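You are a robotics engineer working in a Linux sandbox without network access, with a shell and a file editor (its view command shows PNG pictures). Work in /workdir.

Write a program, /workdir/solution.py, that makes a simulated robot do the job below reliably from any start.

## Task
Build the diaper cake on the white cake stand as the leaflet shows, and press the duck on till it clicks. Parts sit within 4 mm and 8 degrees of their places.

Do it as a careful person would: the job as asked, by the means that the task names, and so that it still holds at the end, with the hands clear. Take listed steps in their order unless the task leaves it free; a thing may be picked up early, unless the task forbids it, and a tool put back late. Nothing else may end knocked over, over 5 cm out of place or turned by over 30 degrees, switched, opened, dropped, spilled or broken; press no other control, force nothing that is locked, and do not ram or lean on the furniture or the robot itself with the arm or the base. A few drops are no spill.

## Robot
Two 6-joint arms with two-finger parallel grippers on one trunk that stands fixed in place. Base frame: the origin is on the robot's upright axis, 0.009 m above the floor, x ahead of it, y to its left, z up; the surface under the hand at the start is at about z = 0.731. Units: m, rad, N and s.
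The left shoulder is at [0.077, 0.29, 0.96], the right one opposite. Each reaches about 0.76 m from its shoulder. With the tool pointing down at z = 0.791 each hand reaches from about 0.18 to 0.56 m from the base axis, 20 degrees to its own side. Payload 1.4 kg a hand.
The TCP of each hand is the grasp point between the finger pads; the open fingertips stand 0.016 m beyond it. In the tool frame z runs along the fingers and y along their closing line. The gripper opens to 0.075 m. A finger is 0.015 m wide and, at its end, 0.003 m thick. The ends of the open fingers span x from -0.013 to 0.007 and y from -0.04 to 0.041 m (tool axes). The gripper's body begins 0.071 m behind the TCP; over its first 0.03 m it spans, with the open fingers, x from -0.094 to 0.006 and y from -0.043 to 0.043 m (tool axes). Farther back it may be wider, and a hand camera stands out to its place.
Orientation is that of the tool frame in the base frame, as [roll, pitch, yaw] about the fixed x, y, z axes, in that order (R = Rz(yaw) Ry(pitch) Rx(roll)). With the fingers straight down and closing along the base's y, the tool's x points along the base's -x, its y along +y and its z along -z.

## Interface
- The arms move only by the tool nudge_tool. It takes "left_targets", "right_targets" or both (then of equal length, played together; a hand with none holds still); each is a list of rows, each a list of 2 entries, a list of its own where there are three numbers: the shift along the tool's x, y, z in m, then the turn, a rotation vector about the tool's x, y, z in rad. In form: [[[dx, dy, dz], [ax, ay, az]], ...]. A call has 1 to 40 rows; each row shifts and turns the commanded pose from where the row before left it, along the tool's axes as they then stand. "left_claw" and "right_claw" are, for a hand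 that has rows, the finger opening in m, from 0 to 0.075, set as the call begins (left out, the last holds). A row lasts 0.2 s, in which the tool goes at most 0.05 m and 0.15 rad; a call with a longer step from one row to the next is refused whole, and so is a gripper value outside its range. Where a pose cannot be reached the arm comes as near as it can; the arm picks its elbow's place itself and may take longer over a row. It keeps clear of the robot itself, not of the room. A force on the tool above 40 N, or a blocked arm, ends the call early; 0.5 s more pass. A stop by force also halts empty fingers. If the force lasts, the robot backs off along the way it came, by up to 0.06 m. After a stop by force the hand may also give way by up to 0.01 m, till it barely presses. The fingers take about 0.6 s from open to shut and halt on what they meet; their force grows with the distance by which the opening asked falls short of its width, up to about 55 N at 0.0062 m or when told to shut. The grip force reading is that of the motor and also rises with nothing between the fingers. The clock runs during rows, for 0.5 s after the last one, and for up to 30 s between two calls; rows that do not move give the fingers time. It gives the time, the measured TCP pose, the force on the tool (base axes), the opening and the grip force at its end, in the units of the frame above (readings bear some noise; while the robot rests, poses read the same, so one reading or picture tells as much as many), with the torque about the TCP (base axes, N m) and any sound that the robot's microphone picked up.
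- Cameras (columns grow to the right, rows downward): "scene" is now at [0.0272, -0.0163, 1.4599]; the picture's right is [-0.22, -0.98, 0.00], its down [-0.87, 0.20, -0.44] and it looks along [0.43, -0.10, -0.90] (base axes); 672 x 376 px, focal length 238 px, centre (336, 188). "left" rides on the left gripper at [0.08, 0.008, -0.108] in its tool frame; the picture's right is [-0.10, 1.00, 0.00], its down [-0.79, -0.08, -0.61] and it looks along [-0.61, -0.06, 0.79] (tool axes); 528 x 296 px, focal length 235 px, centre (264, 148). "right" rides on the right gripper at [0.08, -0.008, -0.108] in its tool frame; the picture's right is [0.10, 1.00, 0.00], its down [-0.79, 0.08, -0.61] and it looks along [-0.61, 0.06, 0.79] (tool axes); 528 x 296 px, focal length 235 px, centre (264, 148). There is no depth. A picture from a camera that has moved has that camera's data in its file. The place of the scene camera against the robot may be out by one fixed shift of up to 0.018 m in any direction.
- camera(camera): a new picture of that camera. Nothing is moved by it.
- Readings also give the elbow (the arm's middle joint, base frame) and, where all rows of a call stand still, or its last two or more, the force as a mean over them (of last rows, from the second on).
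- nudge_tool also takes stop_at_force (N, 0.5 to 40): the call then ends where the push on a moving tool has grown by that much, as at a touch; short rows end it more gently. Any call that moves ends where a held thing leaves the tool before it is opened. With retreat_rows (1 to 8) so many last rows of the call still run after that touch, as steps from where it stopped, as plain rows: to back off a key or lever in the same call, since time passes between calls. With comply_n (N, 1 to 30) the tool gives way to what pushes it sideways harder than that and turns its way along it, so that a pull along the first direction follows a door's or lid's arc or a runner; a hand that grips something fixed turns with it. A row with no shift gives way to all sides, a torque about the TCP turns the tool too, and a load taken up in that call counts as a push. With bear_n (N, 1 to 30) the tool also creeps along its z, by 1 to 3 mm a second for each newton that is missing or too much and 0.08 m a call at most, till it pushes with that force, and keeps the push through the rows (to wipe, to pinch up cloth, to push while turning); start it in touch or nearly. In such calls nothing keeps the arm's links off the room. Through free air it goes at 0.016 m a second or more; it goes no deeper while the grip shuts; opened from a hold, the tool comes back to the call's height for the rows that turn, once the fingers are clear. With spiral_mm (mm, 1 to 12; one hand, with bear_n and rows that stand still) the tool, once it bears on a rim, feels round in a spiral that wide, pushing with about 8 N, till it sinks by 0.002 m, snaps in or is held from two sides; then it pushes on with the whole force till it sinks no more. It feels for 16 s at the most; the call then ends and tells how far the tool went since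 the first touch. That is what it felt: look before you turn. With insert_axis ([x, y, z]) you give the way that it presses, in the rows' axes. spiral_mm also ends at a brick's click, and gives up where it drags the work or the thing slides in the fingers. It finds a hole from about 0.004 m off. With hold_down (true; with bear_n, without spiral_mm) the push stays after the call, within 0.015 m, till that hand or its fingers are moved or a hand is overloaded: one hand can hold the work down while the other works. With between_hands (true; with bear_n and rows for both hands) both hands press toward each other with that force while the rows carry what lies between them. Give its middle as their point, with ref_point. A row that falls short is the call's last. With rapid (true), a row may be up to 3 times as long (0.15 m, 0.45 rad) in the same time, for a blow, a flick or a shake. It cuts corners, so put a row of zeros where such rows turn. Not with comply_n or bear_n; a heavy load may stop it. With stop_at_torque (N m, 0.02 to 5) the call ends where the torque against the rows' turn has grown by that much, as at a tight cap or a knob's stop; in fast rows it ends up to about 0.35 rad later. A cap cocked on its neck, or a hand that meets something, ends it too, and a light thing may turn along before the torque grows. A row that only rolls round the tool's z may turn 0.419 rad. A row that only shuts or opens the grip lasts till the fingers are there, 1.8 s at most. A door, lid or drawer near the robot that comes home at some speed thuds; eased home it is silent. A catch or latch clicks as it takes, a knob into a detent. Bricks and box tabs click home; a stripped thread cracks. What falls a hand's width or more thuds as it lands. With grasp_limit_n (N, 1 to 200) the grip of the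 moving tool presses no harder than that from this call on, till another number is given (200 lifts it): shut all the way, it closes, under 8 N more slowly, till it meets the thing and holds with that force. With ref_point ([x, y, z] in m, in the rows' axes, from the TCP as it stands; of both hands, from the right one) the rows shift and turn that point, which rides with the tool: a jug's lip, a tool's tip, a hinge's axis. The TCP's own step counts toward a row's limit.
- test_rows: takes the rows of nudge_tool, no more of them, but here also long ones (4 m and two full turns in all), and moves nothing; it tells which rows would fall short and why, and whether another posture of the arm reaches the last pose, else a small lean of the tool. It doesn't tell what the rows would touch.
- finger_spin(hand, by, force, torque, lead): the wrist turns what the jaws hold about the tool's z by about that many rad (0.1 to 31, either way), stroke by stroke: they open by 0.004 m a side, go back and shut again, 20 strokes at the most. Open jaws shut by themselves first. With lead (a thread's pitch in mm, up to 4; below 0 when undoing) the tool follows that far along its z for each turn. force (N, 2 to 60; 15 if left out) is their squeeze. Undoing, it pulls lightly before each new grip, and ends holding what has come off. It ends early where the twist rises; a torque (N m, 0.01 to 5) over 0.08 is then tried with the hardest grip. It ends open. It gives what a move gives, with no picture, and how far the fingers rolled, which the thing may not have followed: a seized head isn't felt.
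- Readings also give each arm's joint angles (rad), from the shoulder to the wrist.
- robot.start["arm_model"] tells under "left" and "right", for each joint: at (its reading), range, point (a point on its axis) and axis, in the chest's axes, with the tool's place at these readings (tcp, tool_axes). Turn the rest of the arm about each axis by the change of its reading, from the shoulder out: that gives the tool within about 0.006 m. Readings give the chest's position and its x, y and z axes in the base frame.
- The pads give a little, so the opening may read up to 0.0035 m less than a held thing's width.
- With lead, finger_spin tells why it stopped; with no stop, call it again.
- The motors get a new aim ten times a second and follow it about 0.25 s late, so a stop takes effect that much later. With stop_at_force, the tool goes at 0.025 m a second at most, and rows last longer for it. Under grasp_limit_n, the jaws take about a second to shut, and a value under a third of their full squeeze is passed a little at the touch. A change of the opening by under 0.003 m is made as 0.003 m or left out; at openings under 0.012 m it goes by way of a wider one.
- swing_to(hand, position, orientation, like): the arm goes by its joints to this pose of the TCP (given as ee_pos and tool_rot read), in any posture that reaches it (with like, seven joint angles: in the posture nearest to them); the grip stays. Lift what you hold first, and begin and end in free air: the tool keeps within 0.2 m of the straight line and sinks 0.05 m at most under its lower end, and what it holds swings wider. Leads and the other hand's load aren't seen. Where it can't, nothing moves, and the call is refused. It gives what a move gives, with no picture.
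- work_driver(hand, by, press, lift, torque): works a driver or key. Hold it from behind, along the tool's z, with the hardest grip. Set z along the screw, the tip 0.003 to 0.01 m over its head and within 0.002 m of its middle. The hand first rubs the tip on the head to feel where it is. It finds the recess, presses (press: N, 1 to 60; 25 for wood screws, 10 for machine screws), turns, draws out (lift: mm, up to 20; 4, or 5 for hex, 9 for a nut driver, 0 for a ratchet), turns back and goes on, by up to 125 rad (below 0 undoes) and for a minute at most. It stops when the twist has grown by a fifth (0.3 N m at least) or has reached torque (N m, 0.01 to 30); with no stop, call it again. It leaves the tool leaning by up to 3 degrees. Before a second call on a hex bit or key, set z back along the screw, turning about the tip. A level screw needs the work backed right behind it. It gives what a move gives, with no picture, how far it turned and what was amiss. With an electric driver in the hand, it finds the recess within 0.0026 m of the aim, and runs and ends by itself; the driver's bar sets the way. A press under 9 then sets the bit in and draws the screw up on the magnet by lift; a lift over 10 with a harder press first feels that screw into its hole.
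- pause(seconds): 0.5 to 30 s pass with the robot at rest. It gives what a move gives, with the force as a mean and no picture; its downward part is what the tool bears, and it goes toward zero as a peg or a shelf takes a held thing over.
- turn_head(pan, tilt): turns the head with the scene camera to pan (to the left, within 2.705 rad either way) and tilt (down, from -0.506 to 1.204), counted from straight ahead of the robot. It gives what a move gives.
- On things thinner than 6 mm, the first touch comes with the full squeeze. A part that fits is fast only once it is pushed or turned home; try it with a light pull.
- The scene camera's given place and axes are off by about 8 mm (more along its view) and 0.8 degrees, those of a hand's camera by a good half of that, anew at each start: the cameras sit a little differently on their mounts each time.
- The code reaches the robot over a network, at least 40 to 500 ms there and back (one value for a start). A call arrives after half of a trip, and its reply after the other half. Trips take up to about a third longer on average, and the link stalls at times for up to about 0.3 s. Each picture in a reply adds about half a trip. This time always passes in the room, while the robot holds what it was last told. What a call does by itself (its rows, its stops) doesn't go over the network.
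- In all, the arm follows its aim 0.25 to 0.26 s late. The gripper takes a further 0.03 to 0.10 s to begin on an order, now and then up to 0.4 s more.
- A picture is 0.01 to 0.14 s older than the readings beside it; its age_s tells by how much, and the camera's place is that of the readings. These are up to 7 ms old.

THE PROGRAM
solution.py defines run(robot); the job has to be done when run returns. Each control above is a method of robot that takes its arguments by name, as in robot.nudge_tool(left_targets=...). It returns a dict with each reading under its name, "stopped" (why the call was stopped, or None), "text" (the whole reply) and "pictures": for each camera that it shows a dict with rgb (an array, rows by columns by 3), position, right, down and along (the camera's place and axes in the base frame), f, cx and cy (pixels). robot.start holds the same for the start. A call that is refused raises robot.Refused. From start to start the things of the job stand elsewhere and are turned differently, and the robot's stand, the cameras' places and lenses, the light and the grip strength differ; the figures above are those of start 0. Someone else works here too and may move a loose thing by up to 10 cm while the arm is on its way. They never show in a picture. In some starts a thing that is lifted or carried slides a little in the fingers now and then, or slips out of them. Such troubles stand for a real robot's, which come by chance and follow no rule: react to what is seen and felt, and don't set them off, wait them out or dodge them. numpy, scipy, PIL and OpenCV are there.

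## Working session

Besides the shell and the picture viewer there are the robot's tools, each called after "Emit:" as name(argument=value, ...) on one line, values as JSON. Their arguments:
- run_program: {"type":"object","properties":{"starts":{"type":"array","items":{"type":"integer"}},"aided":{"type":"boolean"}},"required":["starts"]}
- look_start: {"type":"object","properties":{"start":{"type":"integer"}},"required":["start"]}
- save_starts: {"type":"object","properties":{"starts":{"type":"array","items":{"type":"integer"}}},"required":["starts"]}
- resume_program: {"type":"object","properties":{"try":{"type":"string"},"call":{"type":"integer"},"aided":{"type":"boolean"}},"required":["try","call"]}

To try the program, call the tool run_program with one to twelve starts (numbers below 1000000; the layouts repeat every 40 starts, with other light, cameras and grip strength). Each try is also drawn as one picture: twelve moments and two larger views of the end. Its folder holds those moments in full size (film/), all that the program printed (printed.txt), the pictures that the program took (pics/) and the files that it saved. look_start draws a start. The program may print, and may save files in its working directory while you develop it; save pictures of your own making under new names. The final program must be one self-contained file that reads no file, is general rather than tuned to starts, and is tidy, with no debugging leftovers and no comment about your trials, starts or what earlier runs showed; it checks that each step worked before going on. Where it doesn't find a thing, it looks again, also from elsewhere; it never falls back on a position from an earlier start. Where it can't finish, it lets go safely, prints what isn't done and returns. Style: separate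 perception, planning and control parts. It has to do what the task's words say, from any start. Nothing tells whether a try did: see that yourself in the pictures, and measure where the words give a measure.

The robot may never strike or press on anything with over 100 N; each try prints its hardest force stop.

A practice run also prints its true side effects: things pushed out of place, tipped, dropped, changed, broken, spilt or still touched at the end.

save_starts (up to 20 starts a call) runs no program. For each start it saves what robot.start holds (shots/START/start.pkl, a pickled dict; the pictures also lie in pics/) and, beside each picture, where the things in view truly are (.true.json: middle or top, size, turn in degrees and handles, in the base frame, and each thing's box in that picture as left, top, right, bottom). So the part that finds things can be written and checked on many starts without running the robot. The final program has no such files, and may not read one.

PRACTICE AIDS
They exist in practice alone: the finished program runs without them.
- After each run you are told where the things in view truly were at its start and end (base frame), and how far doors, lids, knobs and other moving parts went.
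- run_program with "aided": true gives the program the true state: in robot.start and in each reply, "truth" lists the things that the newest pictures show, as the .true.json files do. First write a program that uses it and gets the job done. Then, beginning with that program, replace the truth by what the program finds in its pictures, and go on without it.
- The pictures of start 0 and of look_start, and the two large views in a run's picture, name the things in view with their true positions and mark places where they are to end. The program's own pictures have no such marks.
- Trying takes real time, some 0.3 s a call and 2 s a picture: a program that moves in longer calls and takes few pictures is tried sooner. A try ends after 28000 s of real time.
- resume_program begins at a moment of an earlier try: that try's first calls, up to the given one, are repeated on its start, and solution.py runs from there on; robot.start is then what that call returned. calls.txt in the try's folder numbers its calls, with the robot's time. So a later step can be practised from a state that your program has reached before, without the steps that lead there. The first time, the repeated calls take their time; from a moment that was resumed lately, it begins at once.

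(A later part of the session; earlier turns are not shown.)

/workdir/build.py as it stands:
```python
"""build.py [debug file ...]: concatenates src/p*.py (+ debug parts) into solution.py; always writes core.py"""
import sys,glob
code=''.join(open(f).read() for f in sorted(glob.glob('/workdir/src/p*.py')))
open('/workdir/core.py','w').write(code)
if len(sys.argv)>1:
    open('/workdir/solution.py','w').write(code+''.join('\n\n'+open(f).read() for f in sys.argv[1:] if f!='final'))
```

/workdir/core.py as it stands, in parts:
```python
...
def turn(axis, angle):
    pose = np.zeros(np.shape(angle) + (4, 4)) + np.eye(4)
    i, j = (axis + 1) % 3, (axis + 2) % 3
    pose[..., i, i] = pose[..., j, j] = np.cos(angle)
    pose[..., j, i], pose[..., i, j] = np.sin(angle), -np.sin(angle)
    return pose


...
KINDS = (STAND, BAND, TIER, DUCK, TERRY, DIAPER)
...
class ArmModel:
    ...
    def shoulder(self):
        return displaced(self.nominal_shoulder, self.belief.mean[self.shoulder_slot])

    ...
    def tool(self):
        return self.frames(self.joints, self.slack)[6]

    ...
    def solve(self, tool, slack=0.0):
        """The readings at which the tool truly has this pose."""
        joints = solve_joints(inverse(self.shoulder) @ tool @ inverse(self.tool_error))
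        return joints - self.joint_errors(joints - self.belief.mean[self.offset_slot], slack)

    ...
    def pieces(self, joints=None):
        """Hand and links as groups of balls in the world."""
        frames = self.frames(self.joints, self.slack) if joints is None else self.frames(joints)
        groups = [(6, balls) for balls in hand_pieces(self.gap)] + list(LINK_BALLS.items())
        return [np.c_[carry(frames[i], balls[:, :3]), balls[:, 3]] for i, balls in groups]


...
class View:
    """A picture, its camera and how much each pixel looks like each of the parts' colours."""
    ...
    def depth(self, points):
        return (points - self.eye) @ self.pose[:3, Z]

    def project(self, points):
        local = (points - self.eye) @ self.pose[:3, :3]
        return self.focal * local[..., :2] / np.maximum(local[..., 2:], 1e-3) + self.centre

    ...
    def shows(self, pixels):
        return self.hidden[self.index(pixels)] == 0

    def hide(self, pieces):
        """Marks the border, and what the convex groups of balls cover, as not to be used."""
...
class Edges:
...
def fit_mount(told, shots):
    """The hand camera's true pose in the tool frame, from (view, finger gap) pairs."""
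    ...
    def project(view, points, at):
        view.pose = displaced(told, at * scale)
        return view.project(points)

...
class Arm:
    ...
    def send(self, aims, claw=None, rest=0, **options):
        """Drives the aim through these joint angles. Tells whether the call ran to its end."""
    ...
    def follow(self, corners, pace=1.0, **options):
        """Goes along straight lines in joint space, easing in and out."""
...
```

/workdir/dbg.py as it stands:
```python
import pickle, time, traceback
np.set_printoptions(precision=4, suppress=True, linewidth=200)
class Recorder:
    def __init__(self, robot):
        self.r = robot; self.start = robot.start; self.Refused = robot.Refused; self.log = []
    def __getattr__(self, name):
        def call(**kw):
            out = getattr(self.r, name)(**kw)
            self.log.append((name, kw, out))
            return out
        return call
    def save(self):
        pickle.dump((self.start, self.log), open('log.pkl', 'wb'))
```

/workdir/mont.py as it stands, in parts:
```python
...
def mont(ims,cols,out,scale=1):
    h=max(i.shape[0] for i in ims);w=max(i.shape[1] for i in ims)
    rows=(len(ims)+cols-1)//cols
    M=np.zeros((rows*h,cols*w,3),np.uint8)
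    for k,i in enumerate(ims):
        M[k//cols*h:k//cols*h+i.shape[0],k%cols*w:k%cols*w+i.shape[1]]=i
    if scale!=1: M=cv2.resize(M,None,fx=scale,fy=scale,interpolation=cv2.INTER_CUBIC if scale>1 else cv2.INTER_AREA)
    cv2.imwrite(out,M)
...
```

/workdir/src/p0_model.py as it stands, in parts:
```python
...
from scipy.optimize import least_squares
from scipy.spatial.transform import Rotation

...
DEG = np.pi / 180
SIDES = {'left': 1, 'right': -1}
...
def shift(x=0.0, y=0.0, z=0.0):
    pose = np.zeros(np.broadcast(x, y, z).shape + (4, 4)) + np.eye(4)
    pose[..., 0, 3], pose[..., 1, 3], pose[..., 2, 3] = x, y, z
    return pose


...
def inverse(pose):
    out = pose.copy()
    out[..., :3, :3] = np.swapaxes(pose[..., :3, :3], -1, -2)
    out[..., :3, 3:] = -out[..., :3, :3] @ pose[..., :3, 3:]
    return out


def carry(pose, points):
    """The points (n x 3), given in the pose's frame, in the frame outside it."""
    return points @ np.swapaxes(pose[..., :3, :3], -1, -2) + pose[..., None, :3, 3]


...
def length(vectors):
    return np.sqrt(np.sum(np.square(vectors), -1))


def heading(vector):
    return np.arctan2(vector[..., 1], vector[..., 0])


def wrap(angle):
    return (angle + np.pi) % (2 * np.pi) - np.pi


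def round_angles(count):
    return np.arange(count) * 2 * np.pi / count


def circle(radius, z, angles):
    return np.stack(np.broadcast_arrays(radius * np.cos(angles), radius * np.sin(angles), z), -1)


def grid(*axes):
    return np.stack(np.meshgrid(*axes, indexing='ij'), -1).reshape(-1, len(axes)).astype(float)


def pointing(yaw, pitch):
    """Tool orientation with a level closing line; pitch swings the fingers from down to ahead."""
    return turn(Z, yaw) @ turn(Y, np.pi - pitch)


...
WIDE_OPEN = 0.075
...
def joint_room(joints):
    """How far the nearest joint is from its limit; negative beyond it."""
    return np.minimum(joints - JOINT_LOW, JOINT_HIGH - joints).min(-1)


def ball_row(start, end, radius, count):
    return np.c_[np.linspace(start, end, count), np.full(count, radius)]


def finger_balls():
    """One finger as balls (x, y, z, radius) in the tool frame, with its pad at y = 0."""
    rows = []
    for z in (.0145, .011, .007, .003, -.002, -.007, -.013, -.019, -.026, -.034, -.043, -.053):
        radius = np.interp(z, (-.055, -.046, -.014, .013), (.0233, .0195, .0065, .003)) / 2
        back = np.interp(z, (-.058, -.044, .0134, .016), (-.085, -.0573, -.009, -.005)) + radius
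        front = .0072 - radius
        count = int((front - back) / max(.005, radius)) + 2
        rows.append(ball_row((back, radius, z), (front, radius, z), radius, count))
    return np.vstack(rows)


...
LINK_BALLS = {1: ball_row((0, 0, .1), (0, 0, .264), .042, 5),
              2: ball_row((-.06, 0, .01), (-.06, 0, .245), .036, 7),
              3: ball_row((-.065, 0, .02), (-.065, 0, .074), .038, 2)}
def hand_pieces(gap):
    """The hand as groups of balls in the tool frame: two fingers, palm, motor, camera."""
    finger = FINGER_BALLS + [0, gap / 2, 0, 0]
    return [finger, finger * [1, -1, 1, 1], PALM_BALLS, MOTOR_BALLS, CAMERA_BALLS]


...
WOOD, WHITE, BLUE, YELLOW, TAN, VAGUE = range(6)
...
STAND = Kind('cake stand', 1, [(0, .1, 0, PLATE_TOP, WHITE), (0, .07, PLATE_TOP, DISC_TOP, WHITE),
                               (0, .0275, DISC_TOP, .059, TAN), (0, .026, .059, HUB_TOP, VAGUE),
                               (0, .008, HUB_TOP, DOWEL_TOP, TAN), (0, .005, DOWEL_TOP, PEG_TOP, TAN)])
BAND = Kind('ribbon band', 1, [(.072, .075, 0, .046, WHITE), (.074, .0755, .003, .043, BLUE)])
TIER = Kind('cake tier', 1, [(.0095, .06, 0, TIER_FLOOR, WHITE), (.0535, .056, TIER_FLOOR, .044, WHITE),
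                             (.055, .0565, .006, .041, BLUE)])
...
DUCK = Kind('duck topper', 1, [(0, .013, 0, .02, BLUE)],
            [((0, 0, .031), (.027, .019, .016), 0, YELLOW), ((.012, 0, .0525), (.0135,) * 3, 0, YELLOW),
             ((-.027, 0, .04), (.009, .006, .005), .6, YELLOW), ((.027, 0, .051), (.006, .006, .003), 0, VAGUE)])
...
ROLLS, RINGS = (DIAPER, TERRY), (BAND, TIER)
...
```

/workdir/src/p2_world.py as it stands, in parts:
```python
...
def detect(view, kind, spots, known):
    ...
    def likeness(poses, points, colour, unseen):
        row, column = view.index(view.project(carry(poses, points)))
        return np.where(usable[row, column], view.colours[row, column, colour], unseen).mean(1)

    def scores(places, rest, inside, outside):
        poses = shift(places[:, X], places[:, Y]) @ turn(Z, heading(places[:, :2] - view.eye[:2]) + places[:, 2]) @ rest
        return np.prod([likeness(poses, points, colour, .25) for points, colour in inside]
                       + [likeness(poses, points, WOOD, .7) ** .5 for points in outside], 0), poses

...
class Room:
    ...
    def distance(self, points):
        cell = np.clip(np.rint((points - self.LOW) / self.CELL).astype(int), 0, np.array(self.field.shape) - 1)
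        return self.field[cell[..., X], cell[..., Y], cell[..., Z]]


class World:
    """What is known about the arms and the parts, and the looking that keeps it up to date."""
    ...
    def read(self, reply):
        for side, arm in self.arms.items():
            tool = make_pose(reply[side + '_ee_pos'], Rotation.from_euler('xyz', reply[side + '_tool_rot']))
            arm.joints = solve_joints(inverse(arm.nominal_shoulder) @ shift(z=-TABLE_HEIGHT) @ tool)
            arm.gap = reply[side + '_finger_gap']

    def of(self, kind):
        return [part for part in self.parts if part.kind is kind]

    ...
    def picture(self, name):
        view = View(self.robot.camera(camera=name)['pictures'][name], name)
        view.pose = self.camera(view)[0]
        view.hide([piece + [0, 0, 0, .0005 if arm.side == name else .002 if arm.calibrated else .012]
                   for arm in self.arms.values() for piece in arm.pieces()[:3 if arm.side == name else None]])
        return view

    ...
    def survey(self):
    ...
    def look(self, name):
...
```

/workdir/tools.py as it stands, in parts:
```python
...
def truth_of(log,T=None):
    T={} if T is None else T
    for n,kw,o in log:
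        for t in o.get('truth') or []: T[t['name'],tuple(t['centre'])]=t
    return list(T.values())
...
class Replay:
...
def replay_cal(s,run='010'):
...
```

View /workdir/v/a.png

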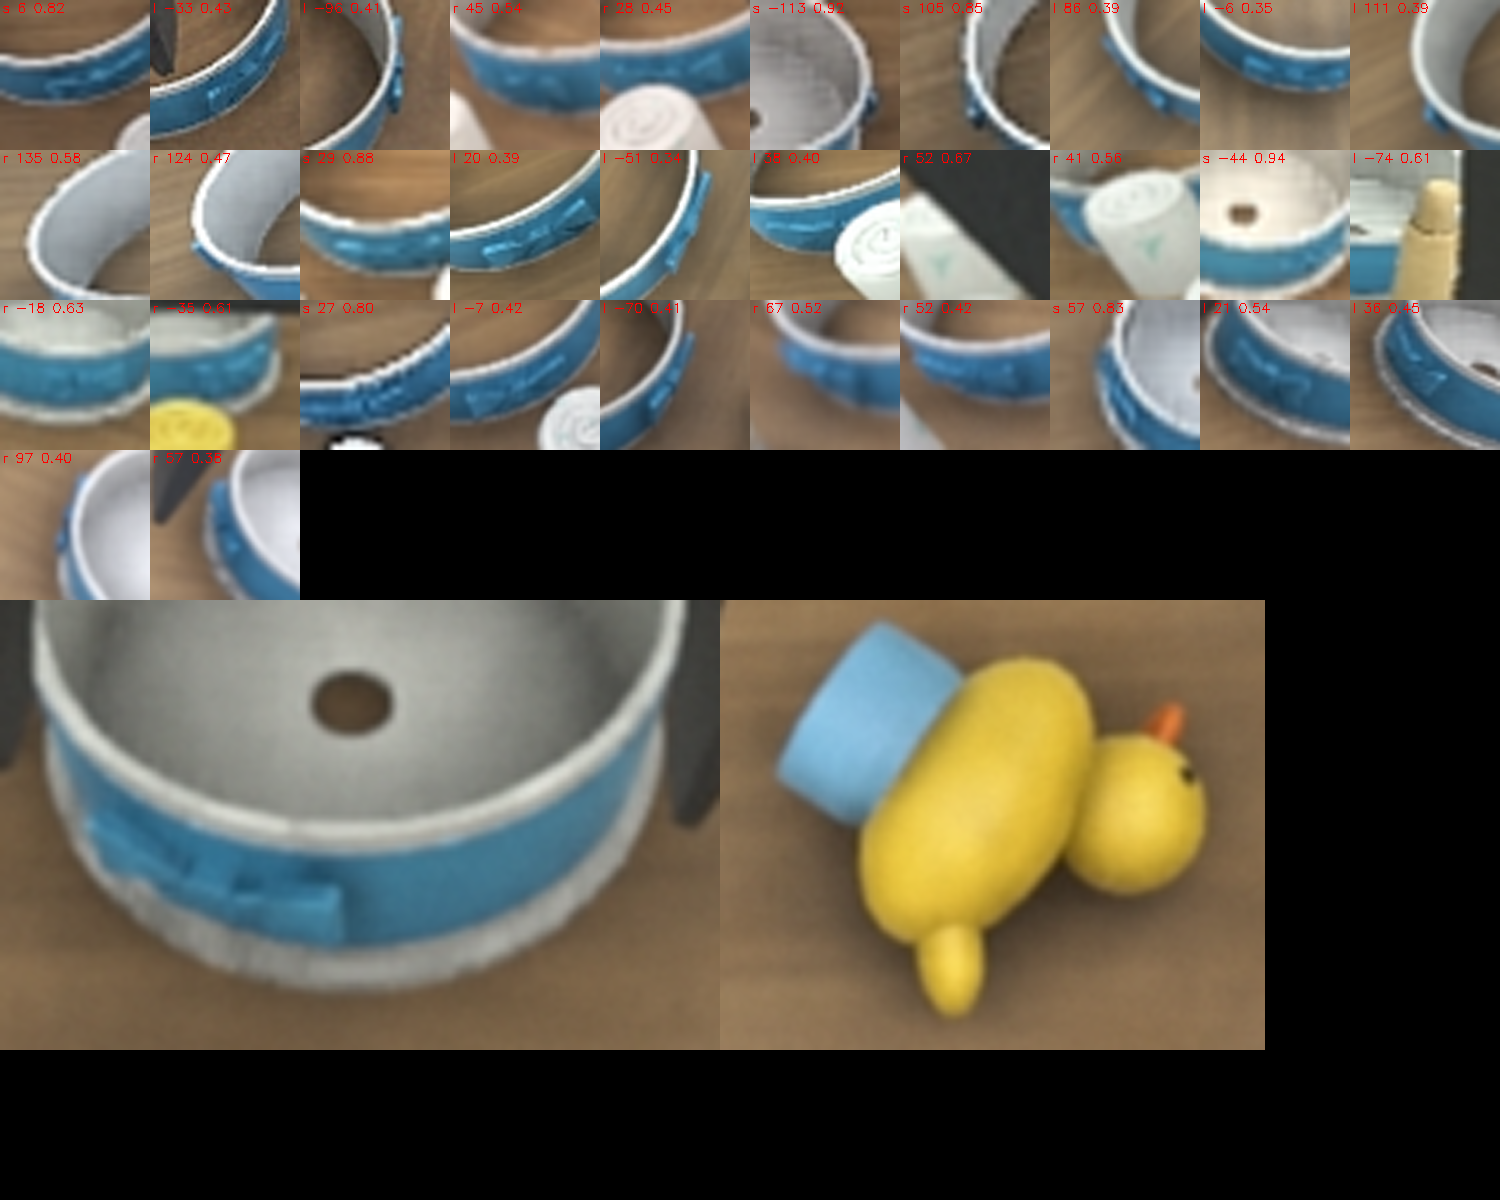

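```bash
cd /workdir && cat > src/p3_plan.py <<'EOF'


# ======================================================================================
# Planning: clearances, paths, viewpoints, grasps and the order of moves
# ======================================================================================

TURNS = round_angles(36)  # the ways round in which grasps and set-downs are tried
TRAVEL_MARGIN = 0.022
TRAVEL_FLOOR = 0.088  # no loose thing on the table is taller


def park_joints(side):
    return np.array([1.05 * SIDES[side], -.4, 1.9, 1.1, 0, 0])


def part_balls(kind):
    """A carried part as balls in its own frame."""
    if kind in RINGS:
        rim = np.vstack([circle(kind.radius - .006, z, round_angles(24)) for z in (.008, .036)])
        floor = np.vstack([circle(radius, .008, round_angles(12)) for radius in (.02, .038)])
        centres = np.vstack([rim, floor])
        return np.c_[centres, np.full(len(centres), .01)]
    if kind is DUCK:
        return np.array([[0, 0, .011, .016], [0, 0, .038, .033]])
    return ball_row((0, 0, .017), (0, 0, .068), .023, 4)


class Space:
    """The room that one arm has, as things stand."""

    def __init__(self, world, model, without=(), with_other_arm=False, with_load=False):
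        self.model, self.room = model, world.room
        self.shapes = [(part.kind, part.pose) for part in world.parts
                       if part not in without and part.holder is not model]
        self.other = np.zeros((0, 4))
        if with_other_arm:
            self.other = coarse_balls(next(arm for arm in world.arms.values() if arm is not model))
        self.load = [np.c_[carry(part.local, balls[:, :3]), balls[:, 3]] for part in world.parts
                     if with_load and part.holder is model for balls in [part_balls(part.kind)]]

    def balls(self, joints, gap):
        hand = np.vstack(hand_pieces(self.model.gap if gap is None else gap))
        hand[:, 3] += np.interp(hand[:, Z], (-.07, -.005), (.003, 0))  # less sure away from the tips
        groups = [(6, np.vstack([hand] + self.load))] + list(LINK_BALLS.items())
        frames = self.model.frames(joints).astype(np.float32)
        return (np.hstack([carry(frames[:, i], balls[:, :3].astype(np.float32)) for i, balls in groups]),
                np.concatenate([balls[:, 3] for _, balls in groups]).astype(np.float32))

    def clearance(self, joints, gap=None, floor=0.0, enough=0.04):
        """The least distance between the arm and anything else, for each row of joint angles."""
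        if len(joints) > 1500:
            return np.concatenate([self.clearance(half, gap, floor, enough) for half in np.array_split(joints, 2)])
        centres, radii = self.balls(joints, gap)
        least = np.minimum((np.minimum(centres[..., Z] - floor, self.room.distance(centres) - .004) - radii).min(1), enough)
        low, high = (centres - radii[:, None]).min(1), (centres + radii[:, None]).max(1)
        for kind, pose in self.shapes:
            corners = carry(pose, grid([-1, 1], [-1, 1], [0, 1]) * [kind.radius, kind.radius, kind.height])
            near = np.flatnonzero((np.maximum(corners.min(0) - high, low - corners.max(0)) < least[:, None]).all(1))
            if len(near):
                local = carry(inverse(pose).astype(np.float32), centres[near])
                least[near] = np.minimum(least[near], (kind.distance(local) - radii).min(1))
        for ball in self.other.astype(np.float32):
            near = np.flatnonzero((np.maximum(ball[:3] - high, low - ball[:3]) < least[:, None] + ball[3]).all(1))
            if len(near):
                least[near] = np.minimum(least[near], (length(centres[near] - ball[:3]) - radii).min(1) - ball[3])
        return np.where(joint_room(joints) > -.04, least, -1)

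    def way_out(self, joints):
        """Short straight moves from a tight place to where the arm can travel."""
        steps = np.vstack([[0, 0, .03], circle(.018, .026, round_angles(8)), circle(.022, .004, round_angles(8))])
        path = [joints]
        for _ in range(8):
            here, above_floor = (self.clearance(path[-1][None], floor=floor)[0] for floor in (0, TRAVEL_FLOOR))
            if above_floor >= TRAVEL_MARGIN:
                break
            ends = self.model.solve(shift(*steps.T) @ self.model.frames(path[-1])[6])
            middles, clear = self.clearance((ends + path[-1]) / 2), self.clearance(ends)
            safe = (joint_room(ends) > 0) & (np.minimum(middles, clear) > min(here - .0007, .012))
            if not safe.any():
                break
            gain = clear + 2 * self.clearance(ends, floor=TRAVEL_FLOOR) + .3 * steps[:, Z]
            path.append(ends[np.where(safe, gain, -9).argmax()])
        return path

    def path(self, goal):
        """Corners of a free path from where the arm is to the goal, or None."""
        if self.clearance(goal[None])[0] < -.002:
            return None
        first, last = self.way_out(self.model.joints), self.way_out(goal)
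        ends = np.array([first[-1], last[-1]])
        floor = min(TRAVEL_FLOOR, min(self.clearance(ends, floor=1.0)) + 1.0 - TRAVEL_MARGIN)
        margin = min(TRAVEL_MARGIN, min(self.clearance(ends, floor=floor))) - .003
        if margin < .002:
            return None

        def free(a, b):
            count = int(abs(a - b) @ [.6, .6, .45, .3, .2, .1] / .02) + 2
            return self.clearance(np.linspace(a, b, count), floor=floor, enough=.03).min() >= margin

        if free(*ends):
            return first[1:] + last[::-1]
        random = np.random.default_rng(0)
        mix = random.dirichlet([1, 1, .6], 240) @ np.vstack([ends, np.r_[ends[:, 0].mean(), -.3, 1.4, 1, 0, 0]])
        nodes = mix + random.normal(size=mix.shape) * random.uniform(.05, .45, (len(mix), 1))
        nodes = np.vstack([ends, nodes[(joint_room(nodes) > .05) & (self.clearance(nodes, floor=floor) > .03)]])
        costs = length((nodes[:, None] - nodes) * [1, 1, .8, .5, .4, .25]) + .1
        costs[0, 1] = costs[1, 0] = 0
        checked = set()
        for _ in range(400):
            before = csgraph.dijkstra(costs, indices=1, return_predecessors=True)[1]
            if before[0] < 0:
                break
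            route = [0]
            while route[-1] != 1:
                route.append(before[route[-1]])
            for a, b in zip(route, route[1:]):
                if (a, b) not in checked and not free(nodes[a], nodes[b]):
                    costs[a, b] = costs[b, a] = 0
                    break
                checked.add((a, b))
            else:
                return first[1:] + list(nodes[route[1:-1]]) + last[::-1]
        return None

    def rate(self, tools, gap, tightest=0.001):
        """The cost of passing through the tool poses along the first axis; infinite if it can't be."""
        joints = self.model.solve(tools)
        room = joint_room(joints).min(0)
        able = room > .015
        clear = np.full(room.shape, -1.0)
        clear[able] = 0.012
        for stage in joints[::-1]:
            if able.any():
                clear[able] = np.minimum(clear[able], self.clearance(stage[able], gap, enough=.012))
                able &= clear > tightest
        cost = (2 * np.exp(-np.maximum(room, 0) / .12) + 4 * np.exp(-np.maximum(clear - tightest, 0) / .003)
                + .12 * np.sum(joints[-1][..., 4:] ** 2, -1))
        return np.where(able, cost, np.inf)


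def coarse_balls(model, joints=None):
    """An arm as a few large balls in the world."""
    frames = model.frames(model.joints if joints is None else joints)
    hand = np.array([[-.01, -.03, -.01, .034], [-.01, .03, -.01, .034], [-.02, 0, -.065, .07],
                     [-.06, 0, -.08, .062], [.07, 0, -.118, .036], [-.044, 0, -.165, .055]])
    return np.vstack([np.c_[carry(frames[i], balls[:, :3]), balls[:, 3] + .012]
                      for i, balls in [(6, hand)] + list(LINK_BALLS.items())])


def viewpoints(world, model, target, side=None, height=50 * DEG, distance=0.24, worker=None):
    """Joint angles, best first, from which the hand camera sees the target point.
    side is the wanted compass direction from the target; worker, balls to see past and keep off."""
    target = np.asarray(target)
    compass, slope, far, aside, over = grid(round_angles(24), np.arange(15, 90, 12) * DEG, np.arange(.17, .5, .05),
                                            [-.4, 0, .4], [.1, .3]).T
    eyes = target + circle(far * np.cos(slope), far * np.sin(slope), compass)
    level = np.arctan2(-model.mount[X, Z], model.mount[Z, Z])
    tools = (shift(*eyes.T) @ pointing(compass + np.pi + aside / np.maximum(np.cos(slope), .3), np.pi / 2 - slope + over - level)
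             @ shift(*-model.mount[:3, 3]))
    joints = model.solve(tools)
    cost = (((slope - height) / .4) ** 2 + (np.log(far / distance) / .35) ** 2 + abs(aside) * np.where(over < .2, 8, 2.5)
            + np.exp(-joint_room(joints) / .15) + .12 * length(joints - model.joints))
    if side is not None:
        cost += (wrap(compass - side) / .5) ** 2
    order = np.flatnonzero(joint_room(joints) > .04)
    order = order[np.argsort(cost[order])]
    space = Space(world, model, with_load=True)
    if worker is not None:
        space.other = worker
        sights = target + (eyes[order] - target)[:, None] * np.linspace(.45, 1, 6)[:, None]
        order = order[(length(sights[:, :, None] - worker[:, :3]) > worker[:, 3] - .01).all((1, 2))]
    for batch in np.array_split(order, len(order) // 100 + 1):
        yield from joints[batch][space.clearance(joints[batch], WIDE_OPEN, TRAVEL_FLOOR) > .03]


def bite(pitch, depth):
    """Tool pose, from the top of an upright thing, with the fingertips that far down it and centred."""
    corners = np.array([[.0072, 0, -.055], [.0072, 0, .014], [.0045, 0, .016], [-.009, 0, .0134], [-.057, 0, -.044]])
    rim = carry(pointing(0, pitch), np.vstack([np.linspace(a, b, 80) for a, b in zip(corners, corners[1:])]))
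    height = -depth - rim[:, Z].min()
    sunk = rim[rim[:, Z] + height < 0, X]
    return shift(-(sunk.min() + sunk.max()) / 2, 0, height) @ pointing(0, pitch)
EOF
sed -i 's/^from scipy.spatial/from scipy.sparse import csgraph\nfrom scipy.spatial/' src/p0_model.py
python - <<'EOF'
p='/workdir/src/p2_world.py';s=open(p).read()
s=s.replace("[likeness(poses, points, WOOD, .7) ** .5 for points in outside], 0), poses","[(.25 + .75 * likeness(poses, points, WOOD, .7)\n                           - .25 * likeness(poses, points, inside[0][1], 0)).clip(0) ** .5 for points in outside], 0), poses")
s=s.replace('''        view.hide([piece + [0, 0, 0, .0005 if arm.side == name else .002 if arm.calibrated else .012]
                   for arm in self.arms.values() for piece in arm.pieces()[:3 if arm.side == name else None]])''','''        view.hide([piece + [0, 0, 0, .0003 if arm.side == name else .002 if arm.calibrated else .012]
                   for arm in self.arms.values() for piece in arm.pieces()[:3 if arm.side == name else None]])''')
open(p,'w').write(s)
p='/workdir/src/p0_model.py';s=open(p).read()
s=s.replace("    return np.vstack(rows)\n","    corners = [[.004, .0205, -.055, .004], [.0045, .0168, -.046, .0035], [.0045, .0105, -.03, .003]]\n    return np.vstack(rows + [corners])\n")
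open(p,'w').write(s)
EOF
cat > e3.py <<'EOF'
def begin(robot):
    w = World(robot); A = {h: Arm(w, h) for h in SIDES}
    for h, a in A.items():
        a.follow([[a.model.joints[0], .1, 1.6, 1.3, 0, 0]], claw=0., rest=3); sh = [(w.picture(h), a.model.gap)]
        a.send([], claw=.075, rest=4); sh += [(w.picture(h), a.model.gap)]; a.model.mount = fit_mount(a.model.mount, sh)
        a.follow([park_joints(h)])
    w.survey()
    for h, a in A.items():
        sw = heading(w.of(STAND)[0].pose[:3, 3] - a.model.shoulder[:3, 3]); S = SIDES[h]
        for q in ([sw + S * .25, .1, 1.55, 1.45, 0, 0], [sw + S * .7, .3, 1.4, 1.45, 0, S * 1.1]):
            a.follow([q], rest=1); w.look(h)
        a.follow([park_joints(h)])
    return w, A
def travel(w, a, q, **kw):
    p = Space(w, a.model, with_other_arm=True, with_load=True).path(q)
    if p is None: return False
    a.follow(p, rest=1, **kw); return True
def run(robot):
    robot = Recorder(robot); out = []
    try:
        w, A = begin(robot)
        for h, a in A.items():
            todo = [(w.of(BAND if h == 'left' else TIER)[0].middle, az, (45 + 15 * (i % 2)) * DEG, .2) for i, az in enumerate(round_angles(8))]
            todo += [(w.of(STAND)[0].pose[:3, 3] + [0, 0, z], None, e * DEG, .18) for z, e in ((.04, 35), (.04, 60), (.17, 15), (.17, 40))]
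            if h == 'right': todo += [(w.of(DUCK)[0].middle, az, (35 + 40 * (i % 2)) * DEG, .17) for i, az in enumerate(round_angles(9))]
            for t, az, el, d in todo:
                for i, q in zip(range(5), viewpoints(w, a.model, t, az, el, d)):
                    if travel(w, a, q): break
                else: print('no path'); continue
                v, sup = w.look(h); out.append((len(robot.log) - 1, v.pose, v.hidden))
            travel(w, a, park_joints(h))
    except Exception: traceback.print_exc()
    pickle.dump((out, [(p.kind.name, p.pose) for p in w.parts]), open('out.pkl', 'wb')); robot.save()
EOF
python build.py dbg.py e3.py; python - <<'EOF'
from tools import *
w,V,T=replay_cal(33);w.arms['left'].joints=park_joints('left');m=w.arms['right']
for t in (w.of(TIER)[0].middle,w.of(DUCK)[0].middle):
  for az in round_angles(5):
    t0=time.time();q=next(viewpoints(w,m,t,az,distance=.2));t1=time.time();p=Space(w,m,with_other_arm=True).path(q);m.joints=q;e=(m.tool@m.mount)[:3,3]-t
    print(round(az/DEG),q,round(heading(e)/DEG),round(length(e),2),round(np.arcsin(e[2]/length(e))/DEG),p and len(p),round(t1-t0,2),round(time.time()-t1,2))
EOF
```

```text
0 [ 0.4   1.14  0.53  1.44  0.28 -1.9 ] 31 0.27 87 1 0.02 0.01
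72 [ 0.4   1.14  0.53  1.44  0.28 -1.9 ] 31 0.27 87 1 0.02 0.01
144 [0.3  0.73 1.3  0.72 0.27 0.54] 165 0.27 39 1 0.02 0.01
216 [ 0.15  1.01  0.69  1.2  -0.12 -0.31] -150 0.27 51 1 0.02 0.01
288 [-0.01  0.88  1.01  1.03 -0.46 -0.94] -120 0.27 39 1 0.02 0.01
0 [-0.66  0.85  0.97  1.39  0.1   1.65] 0 0.27 63 1 0.02 0.01
72 [-0.35  0.43  1.68  1.07  0.31  1.53] 75 0.27 51 1 0.02 0.01
144 [-0.47  0.13  2.08  0.67  0.01  0.1 ] 150 0.27 51 1 0.02 0.01
216 [-0.65  0.26  1.92  0.9  -0.3  -1.11] -150 0.27 51 1 0.02 0.01
288 [-0.55  0.84  1.02  1.41 -0.32 -1.71] -75 0.27 51 1 0.02 0.01
```

Emit:
run_program(starts=[33,35,12], aided=true)

```text
start 33: the program ran to its end; ended at 196 s after 92 calls; force stops 0; side effects: none; picture: runs/012_start33/film.png
truly, at the start (base frame, m): cake stand middle [0.434, -0.039, 0.837], turned -94.0 degrees; ribbon band middle [0.513, 0.178, 0.755], turned -73.0 degrees; cake tier middle [0.614, -0.202, 0.754], turned 0.0 degrees; diaper roll middle [0.337, 0.405, 0.775], turned -146.0 degrees; diaper roll middle [0.367, 0.114, 0.775], turned -160.0 degrees; diaper roll middle [0.273, -0.175, 0.775], turned -24.0 degrees; diaper roll middle [0.268, -0.007, 0.775], turned -114.0 degrees; diaper roll middle [0.3, 0.208, 0.775], turned -179.0 degrees; diaper roll middle [0.334, 0.302, 0.775], turned 12.0 degrees; diaper roll middle [0.428, 0.344, 0.775], turned 5.0 degrees; terry roll middle [0.249, -0.344, 0.775], turned 172.0 degrees; terry roll middle [0.292, -0.27, 0.775], turned 180.0 degrees; terry roll middle [0.577, -0.379, 0.775], turned 171.0 degrees; terry roll middle [0.447, -0.225, 0.775], turned 37.0 degrees; duck topper middle [0.372, -0.478, 0.749], turned 62.0 degrees
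truly, at the end (base frame, m): cake stand middle [0.434, -0.039, 0.837], turned -94.0 degrees; ribbon band middle [0.513, 0.178, 0.755], turned -73.0 degrees; cake tier middle [0.614, -0.202, 0.754], turned 0.0 degrees; diaper roll middle [0.337, 0.405, 0.775], turned -146.0 degrees; diaper roll middle [0.367, 0.114, 0.775], turned -160.0 degrees; diaper roll middle [0.273, -0.175, 0.775], turned -24.0 degrees; diaper roll middle [0.268, -0.007, 0.775], turned -114.0 degrees; diaper roll middle [0.3, 0.208, 0.775], turned -179.0 degrees; diaper roll middle [0.334, 0.302, 0.775], turned 12.0 degrees; diaper roll middle [0.428, 0.344, 0.775], turned 5.0 degrees; terry roll middle [0.249, -0.344, 0.775], turned 172.0 degrees; terry roll middle [0.292, -0.27, 0.775], turned 180.0 degrees; terry roll middle [0.577, -0.379, 0.775], turned 171.0 degrees; terry roll middle [0.447, -0.225, 0.775], turned 37.0 degrees; duck topper middle [0.372, -0.478, 0.749], turned 62.0 degrees; wide purple spool middle [0.349, 0.588, 0.767], turned -1.0 degrees

start 35: the program ran to its end; ended at 172 s after 92 calls; force stops 0; side effects: none; picture: runs/012_start35/film.png
truly, at the start (base frame, m): cake stand middle [0.488, -0.065, 0.845], turned -93.0 degrees; ribbon band middle [0.525, 0.175, 0.763], turned -93.0 degrees; cake tier middle [0.425, -0.284, 0.762], turned -176.0 degrees; diaper roll middle [0.378, 0.169, 0.782], turned -72.0 degrees; diaper roll middle [0.374, 0.255, 0.782], turned -135.0 degrees; diaper roll middle [0.599, 0.385, 0.782], turned 122.0 degrees; diaper roll middle [0.282, 0.121, 0.782], turned -104.0 degrees; diaper roll middle [0.375, 0.329, 0.782], turned -17.0 degrees; diaper roll middle [0.513, 0.398, 0.782], turned -113.0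 degrees; diaper roll middle [0.484, 0.326, 0.782], turned -175.0 degrees; terry roll middle [0.311, 0.034, 0.782], turned 171.0 degrees; terry roll middle [0.303, -0.046, 0.782], turned 55.0 degrees; terry roll middle [0.453, -0.472, 0.782], turned -157.0 degrees; terry roll middle [0.378, -0.392, 0.782], turned 74.0 degrees; duck topper middle [0.667, -0.257, 0.756], turned -149.0 degrees; wide purple spool middle [0.389, 0.627, 0.774], turned -2.0 degrees
truly, at the end (base frame, m): cake stand middle [0.488, -0.065, 0.845], turned -93.0 degrees; ribbon band middle [0.525, 0.175, 0.763], turned -93.0 degrees; cake tier middle [0.425, -0.284, 0.762], turned -176.0 degrees; diaper roll middle [0.378, 0.169, 0.782], turned -72.0 degrees; diaper roll middle [0.374, 0.255, 0.782], turned -135.0 degrees; diaper roll middle [0.599, 0.385, 0.782], turned 122.0 degrees; diaper roll middle [0.282, 0.121, 0.782], turned -104.0 degrees; diaper roll middle [0.375, 0.329, 0.782], turned -17.0 degrees; diaper roll middle [0.513, 0.398, 0.782], turned -113.0 degrees; diaper roll middle [0.484, 0.326, 0.782], turned -175.0 degrees; terry roll middle [0.311, 0.034, 0.782], turned 171.0 degrees; terry roll middle [0.303, -0.046, 0.782], turned 55.0 degrees; terry roll middle [0.453, -0.472, 0.782], turned -157.0 degrees; terry roll middle [0.378, -0.392, 0.782], turned 74.0 degrees; duck topper middle [0.667, -0.257, 0.756], turned -149.0 degrees; wide purple spool middle [0.389, 0.627, 0.774], turned -2.0 degrees

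start 12: the program ran to its end; ended at 197 s after 91 calls; force stops 0; side effects: none; picture: runs/012_start12/film.png
truly, at the start (base frame, m): cake stand middle [0.439, -0.117, 0.85], turned -103.0 degrees; ribbon band middle [0.562, 0.15, 0.767], turned -119.0 degrees; cake tier middle [0.518, -0.363, 0.766], turned -82.0 degrees; diaper roll middle [0.249, -0.258, 0.787], turned 38.0 degrees; diaper roll middle [0.506, 0.408, 0.787], turned 62.0 degrees; diaper roll middle [0.382, 0.042, 0.787], turned 176.0 degrees; diaper roll middle [0.373, 0.162, 0.787], turned 14.0 degrees; diaper roll middle [0.307, 0.098, 0.787], turned -175.0 degrees; diaper roll middle [0.69, 0.282, 0.787], turned -19.0 degrees; diaper roll middle [0.534, 0.309, 0.787], turned 156.0 degrees; terry roll middle [0.637, -0.02, 0.787], turned 173.0 degrees; terry roll middle [0.602, -0.081, 0.787], turned -77.0 degrees; terry roll middle [0.358, -0.302, 0.787], turned -153.0 degrees; terry roll middle [0.266, -0.427, 0.787], turned 5.0 degrees; duck topper middle [0.409, -0.508, 0.761], turned 16.0 degrees; wide purple spool middle [0.499, 0.569, 0.779], turned -13.0 degrees
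truly, at the end (base frame, m): cake stand middle [0.439, -0.117, 0.85], turned -103.0 degrees; ribbon band middle [0.562, 0.15, 0.767], turned -119.0 degrees; cake tier middle [0.518, -0.363, 0.766], turned -82.0 degrees; diaper roll middle [0.249, -0.258, 0.787], turned 38.0 degrees; diaper roll middle [0.506, 0.408, 0.787], turned 62.0 degrees; diaper roll middle [0.382, 0.042, 0.787], turned 176.0 degrees; diaper roll middle [0.373, 0.162, 0.787], turned 14.0 degrees; diaper roll middle [0.307, 0.098, 0.787], turned -175.0 degrees; diaper roll middle [0.69, 0.282, 0.787], turned -19.0 degrees; diaper roll middle [0.534, 0.309, 0.787], turned 156.0 degrees; terry roll middle [0.637, -0.02, 0.787], turned 173.0 degrees; terry roll middle [0.602, -0.081, 0.787], turned -77.0 degrees; terry roll middle [0.358, -0.302, 0.787], turned -153.0 degrees; terry roll middle [0.266, -0.427, 0.787], turned 5.0 degrees; duck topper middle [0.409, -0.508, 0.761], turned 16.0 degrees; wide purple spool middle [0.499, 0.569, 0.779], turned -13.0 degrees
```

```bash
cd /workdir && cat >> tools.py <<'EOF'
KN={k.name:k for k in KINDS}
def closeups(s,run='012'):
    R=Replay(f'runs/{run}_start{s}/log.pkl');out,P=pickle.load(open(f'runs/{run}_start{s}/out.pkl','rb'));V=[]
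    for i,pose,hid in out:
        c=R.log[i][1]['camera'];v=View(R.log[i][2]['pictures'][c],c);v.pose=pose;v.hidden=hid;V.append(v)
    return V,[(KN[n],p) for n,p in P],truth_of(R.log)
def crop(v,c,r,n,im=None,k=1):
    u=(v.project(np.array(c))+.5)*k-.5;r=r*v.focal/v.depth(np.array(c))*k;im=v.rgb[...,::-1] if im is None else im[::-1,::-1]
    return cv2.warpAffine(im.astype(np.float32),np.array([[-2*r/n,0,u[0]+r],[0,-2*r/n,u[1]+r]]),(n,n),flags=cv2.INTER_CUBIC|cv2.WARP_INVERSE_MAP).clip(0,255).astype(np.uint8)
EOF
cat runs/012_start*/printed.txt; python - <<'EOF'
from tools import *
ims=[]
for s in (33,12):
    V,S,T=closeups(s)
    for i in (8,9,20,21): ims.append(crop(V[i],S[0][1][:3,3]+[0,0,.03],.08,300))
    for i in (10,22): ims.append(crop(V[i],S[0][1][:3,3]+[0,0,.195],.025,300))
    for i in (24,25,26,28,30,32): ims.append(crop(V[i],(S[3][1]@shift(z=.033))[:3,3],.045,300))
mont.mont(ims,6,'v/a.png')
EOF
```

```text
(no output)
```

View /workdir/v/a.png

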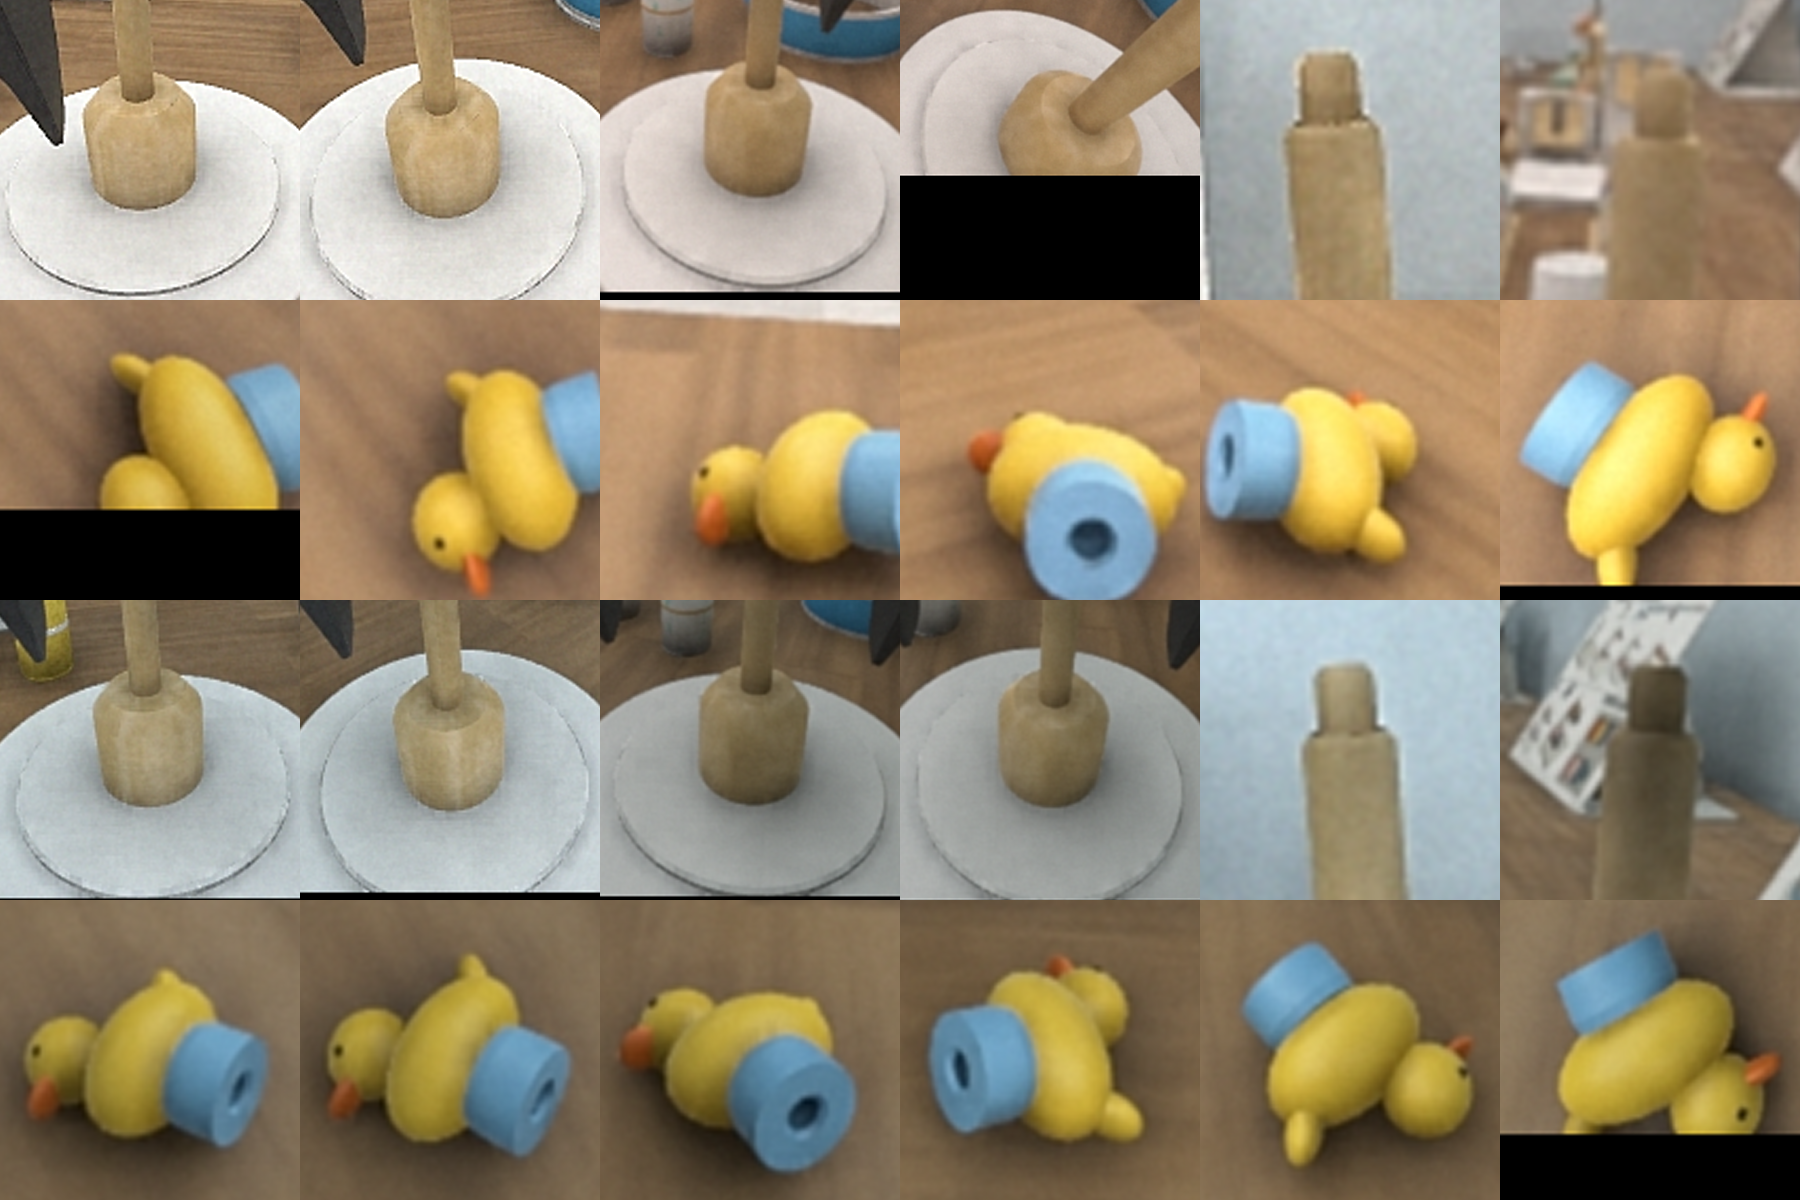

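```bash
cd /workdir && python - <<'EOF'
from tools import *
ims=[]
for s in (33,35,12):
    V,S,T=closeups(s);c=S[0][1][:3,3];yaw=[t['yaw'] for t in T if t['name']=='cake stand'][0]*DEG
    sc=[(v.eye-c-[0,0,.06])[2]/length(v.eye-c-[0,0,.06])**2*v.shows(v.project(c+circle(.025,.06,round_angles(8)))).mean()**2 for v in V]
    for i in np.argsort(sc)[::-1][:5]:
        v=V[i];g=np.linspace(-.045,.045,340);P=carry(turn(Z,yaw),grid(g[::-1],g,[.063])[:,[1,0,2]])+c
        u=v.project(P).reshape(340,340,2).astype(np.float32);im=cv2.remap(v.rgb,u[...,0],u[...,1],cv2.INTER_CUBIC)
        m=np.median(im[100:240,100:240].mean(2));im=((im-im.mean(2,keepdims=True))+128+(im.mean(2,keepdims=True)-m)*2.6).clip(0,255)
        ims.append(im[...,::-1].astype(np.uint8))
mont.mont(ims,5,'v/a.png')
EOF
```

```text
(no output)
```

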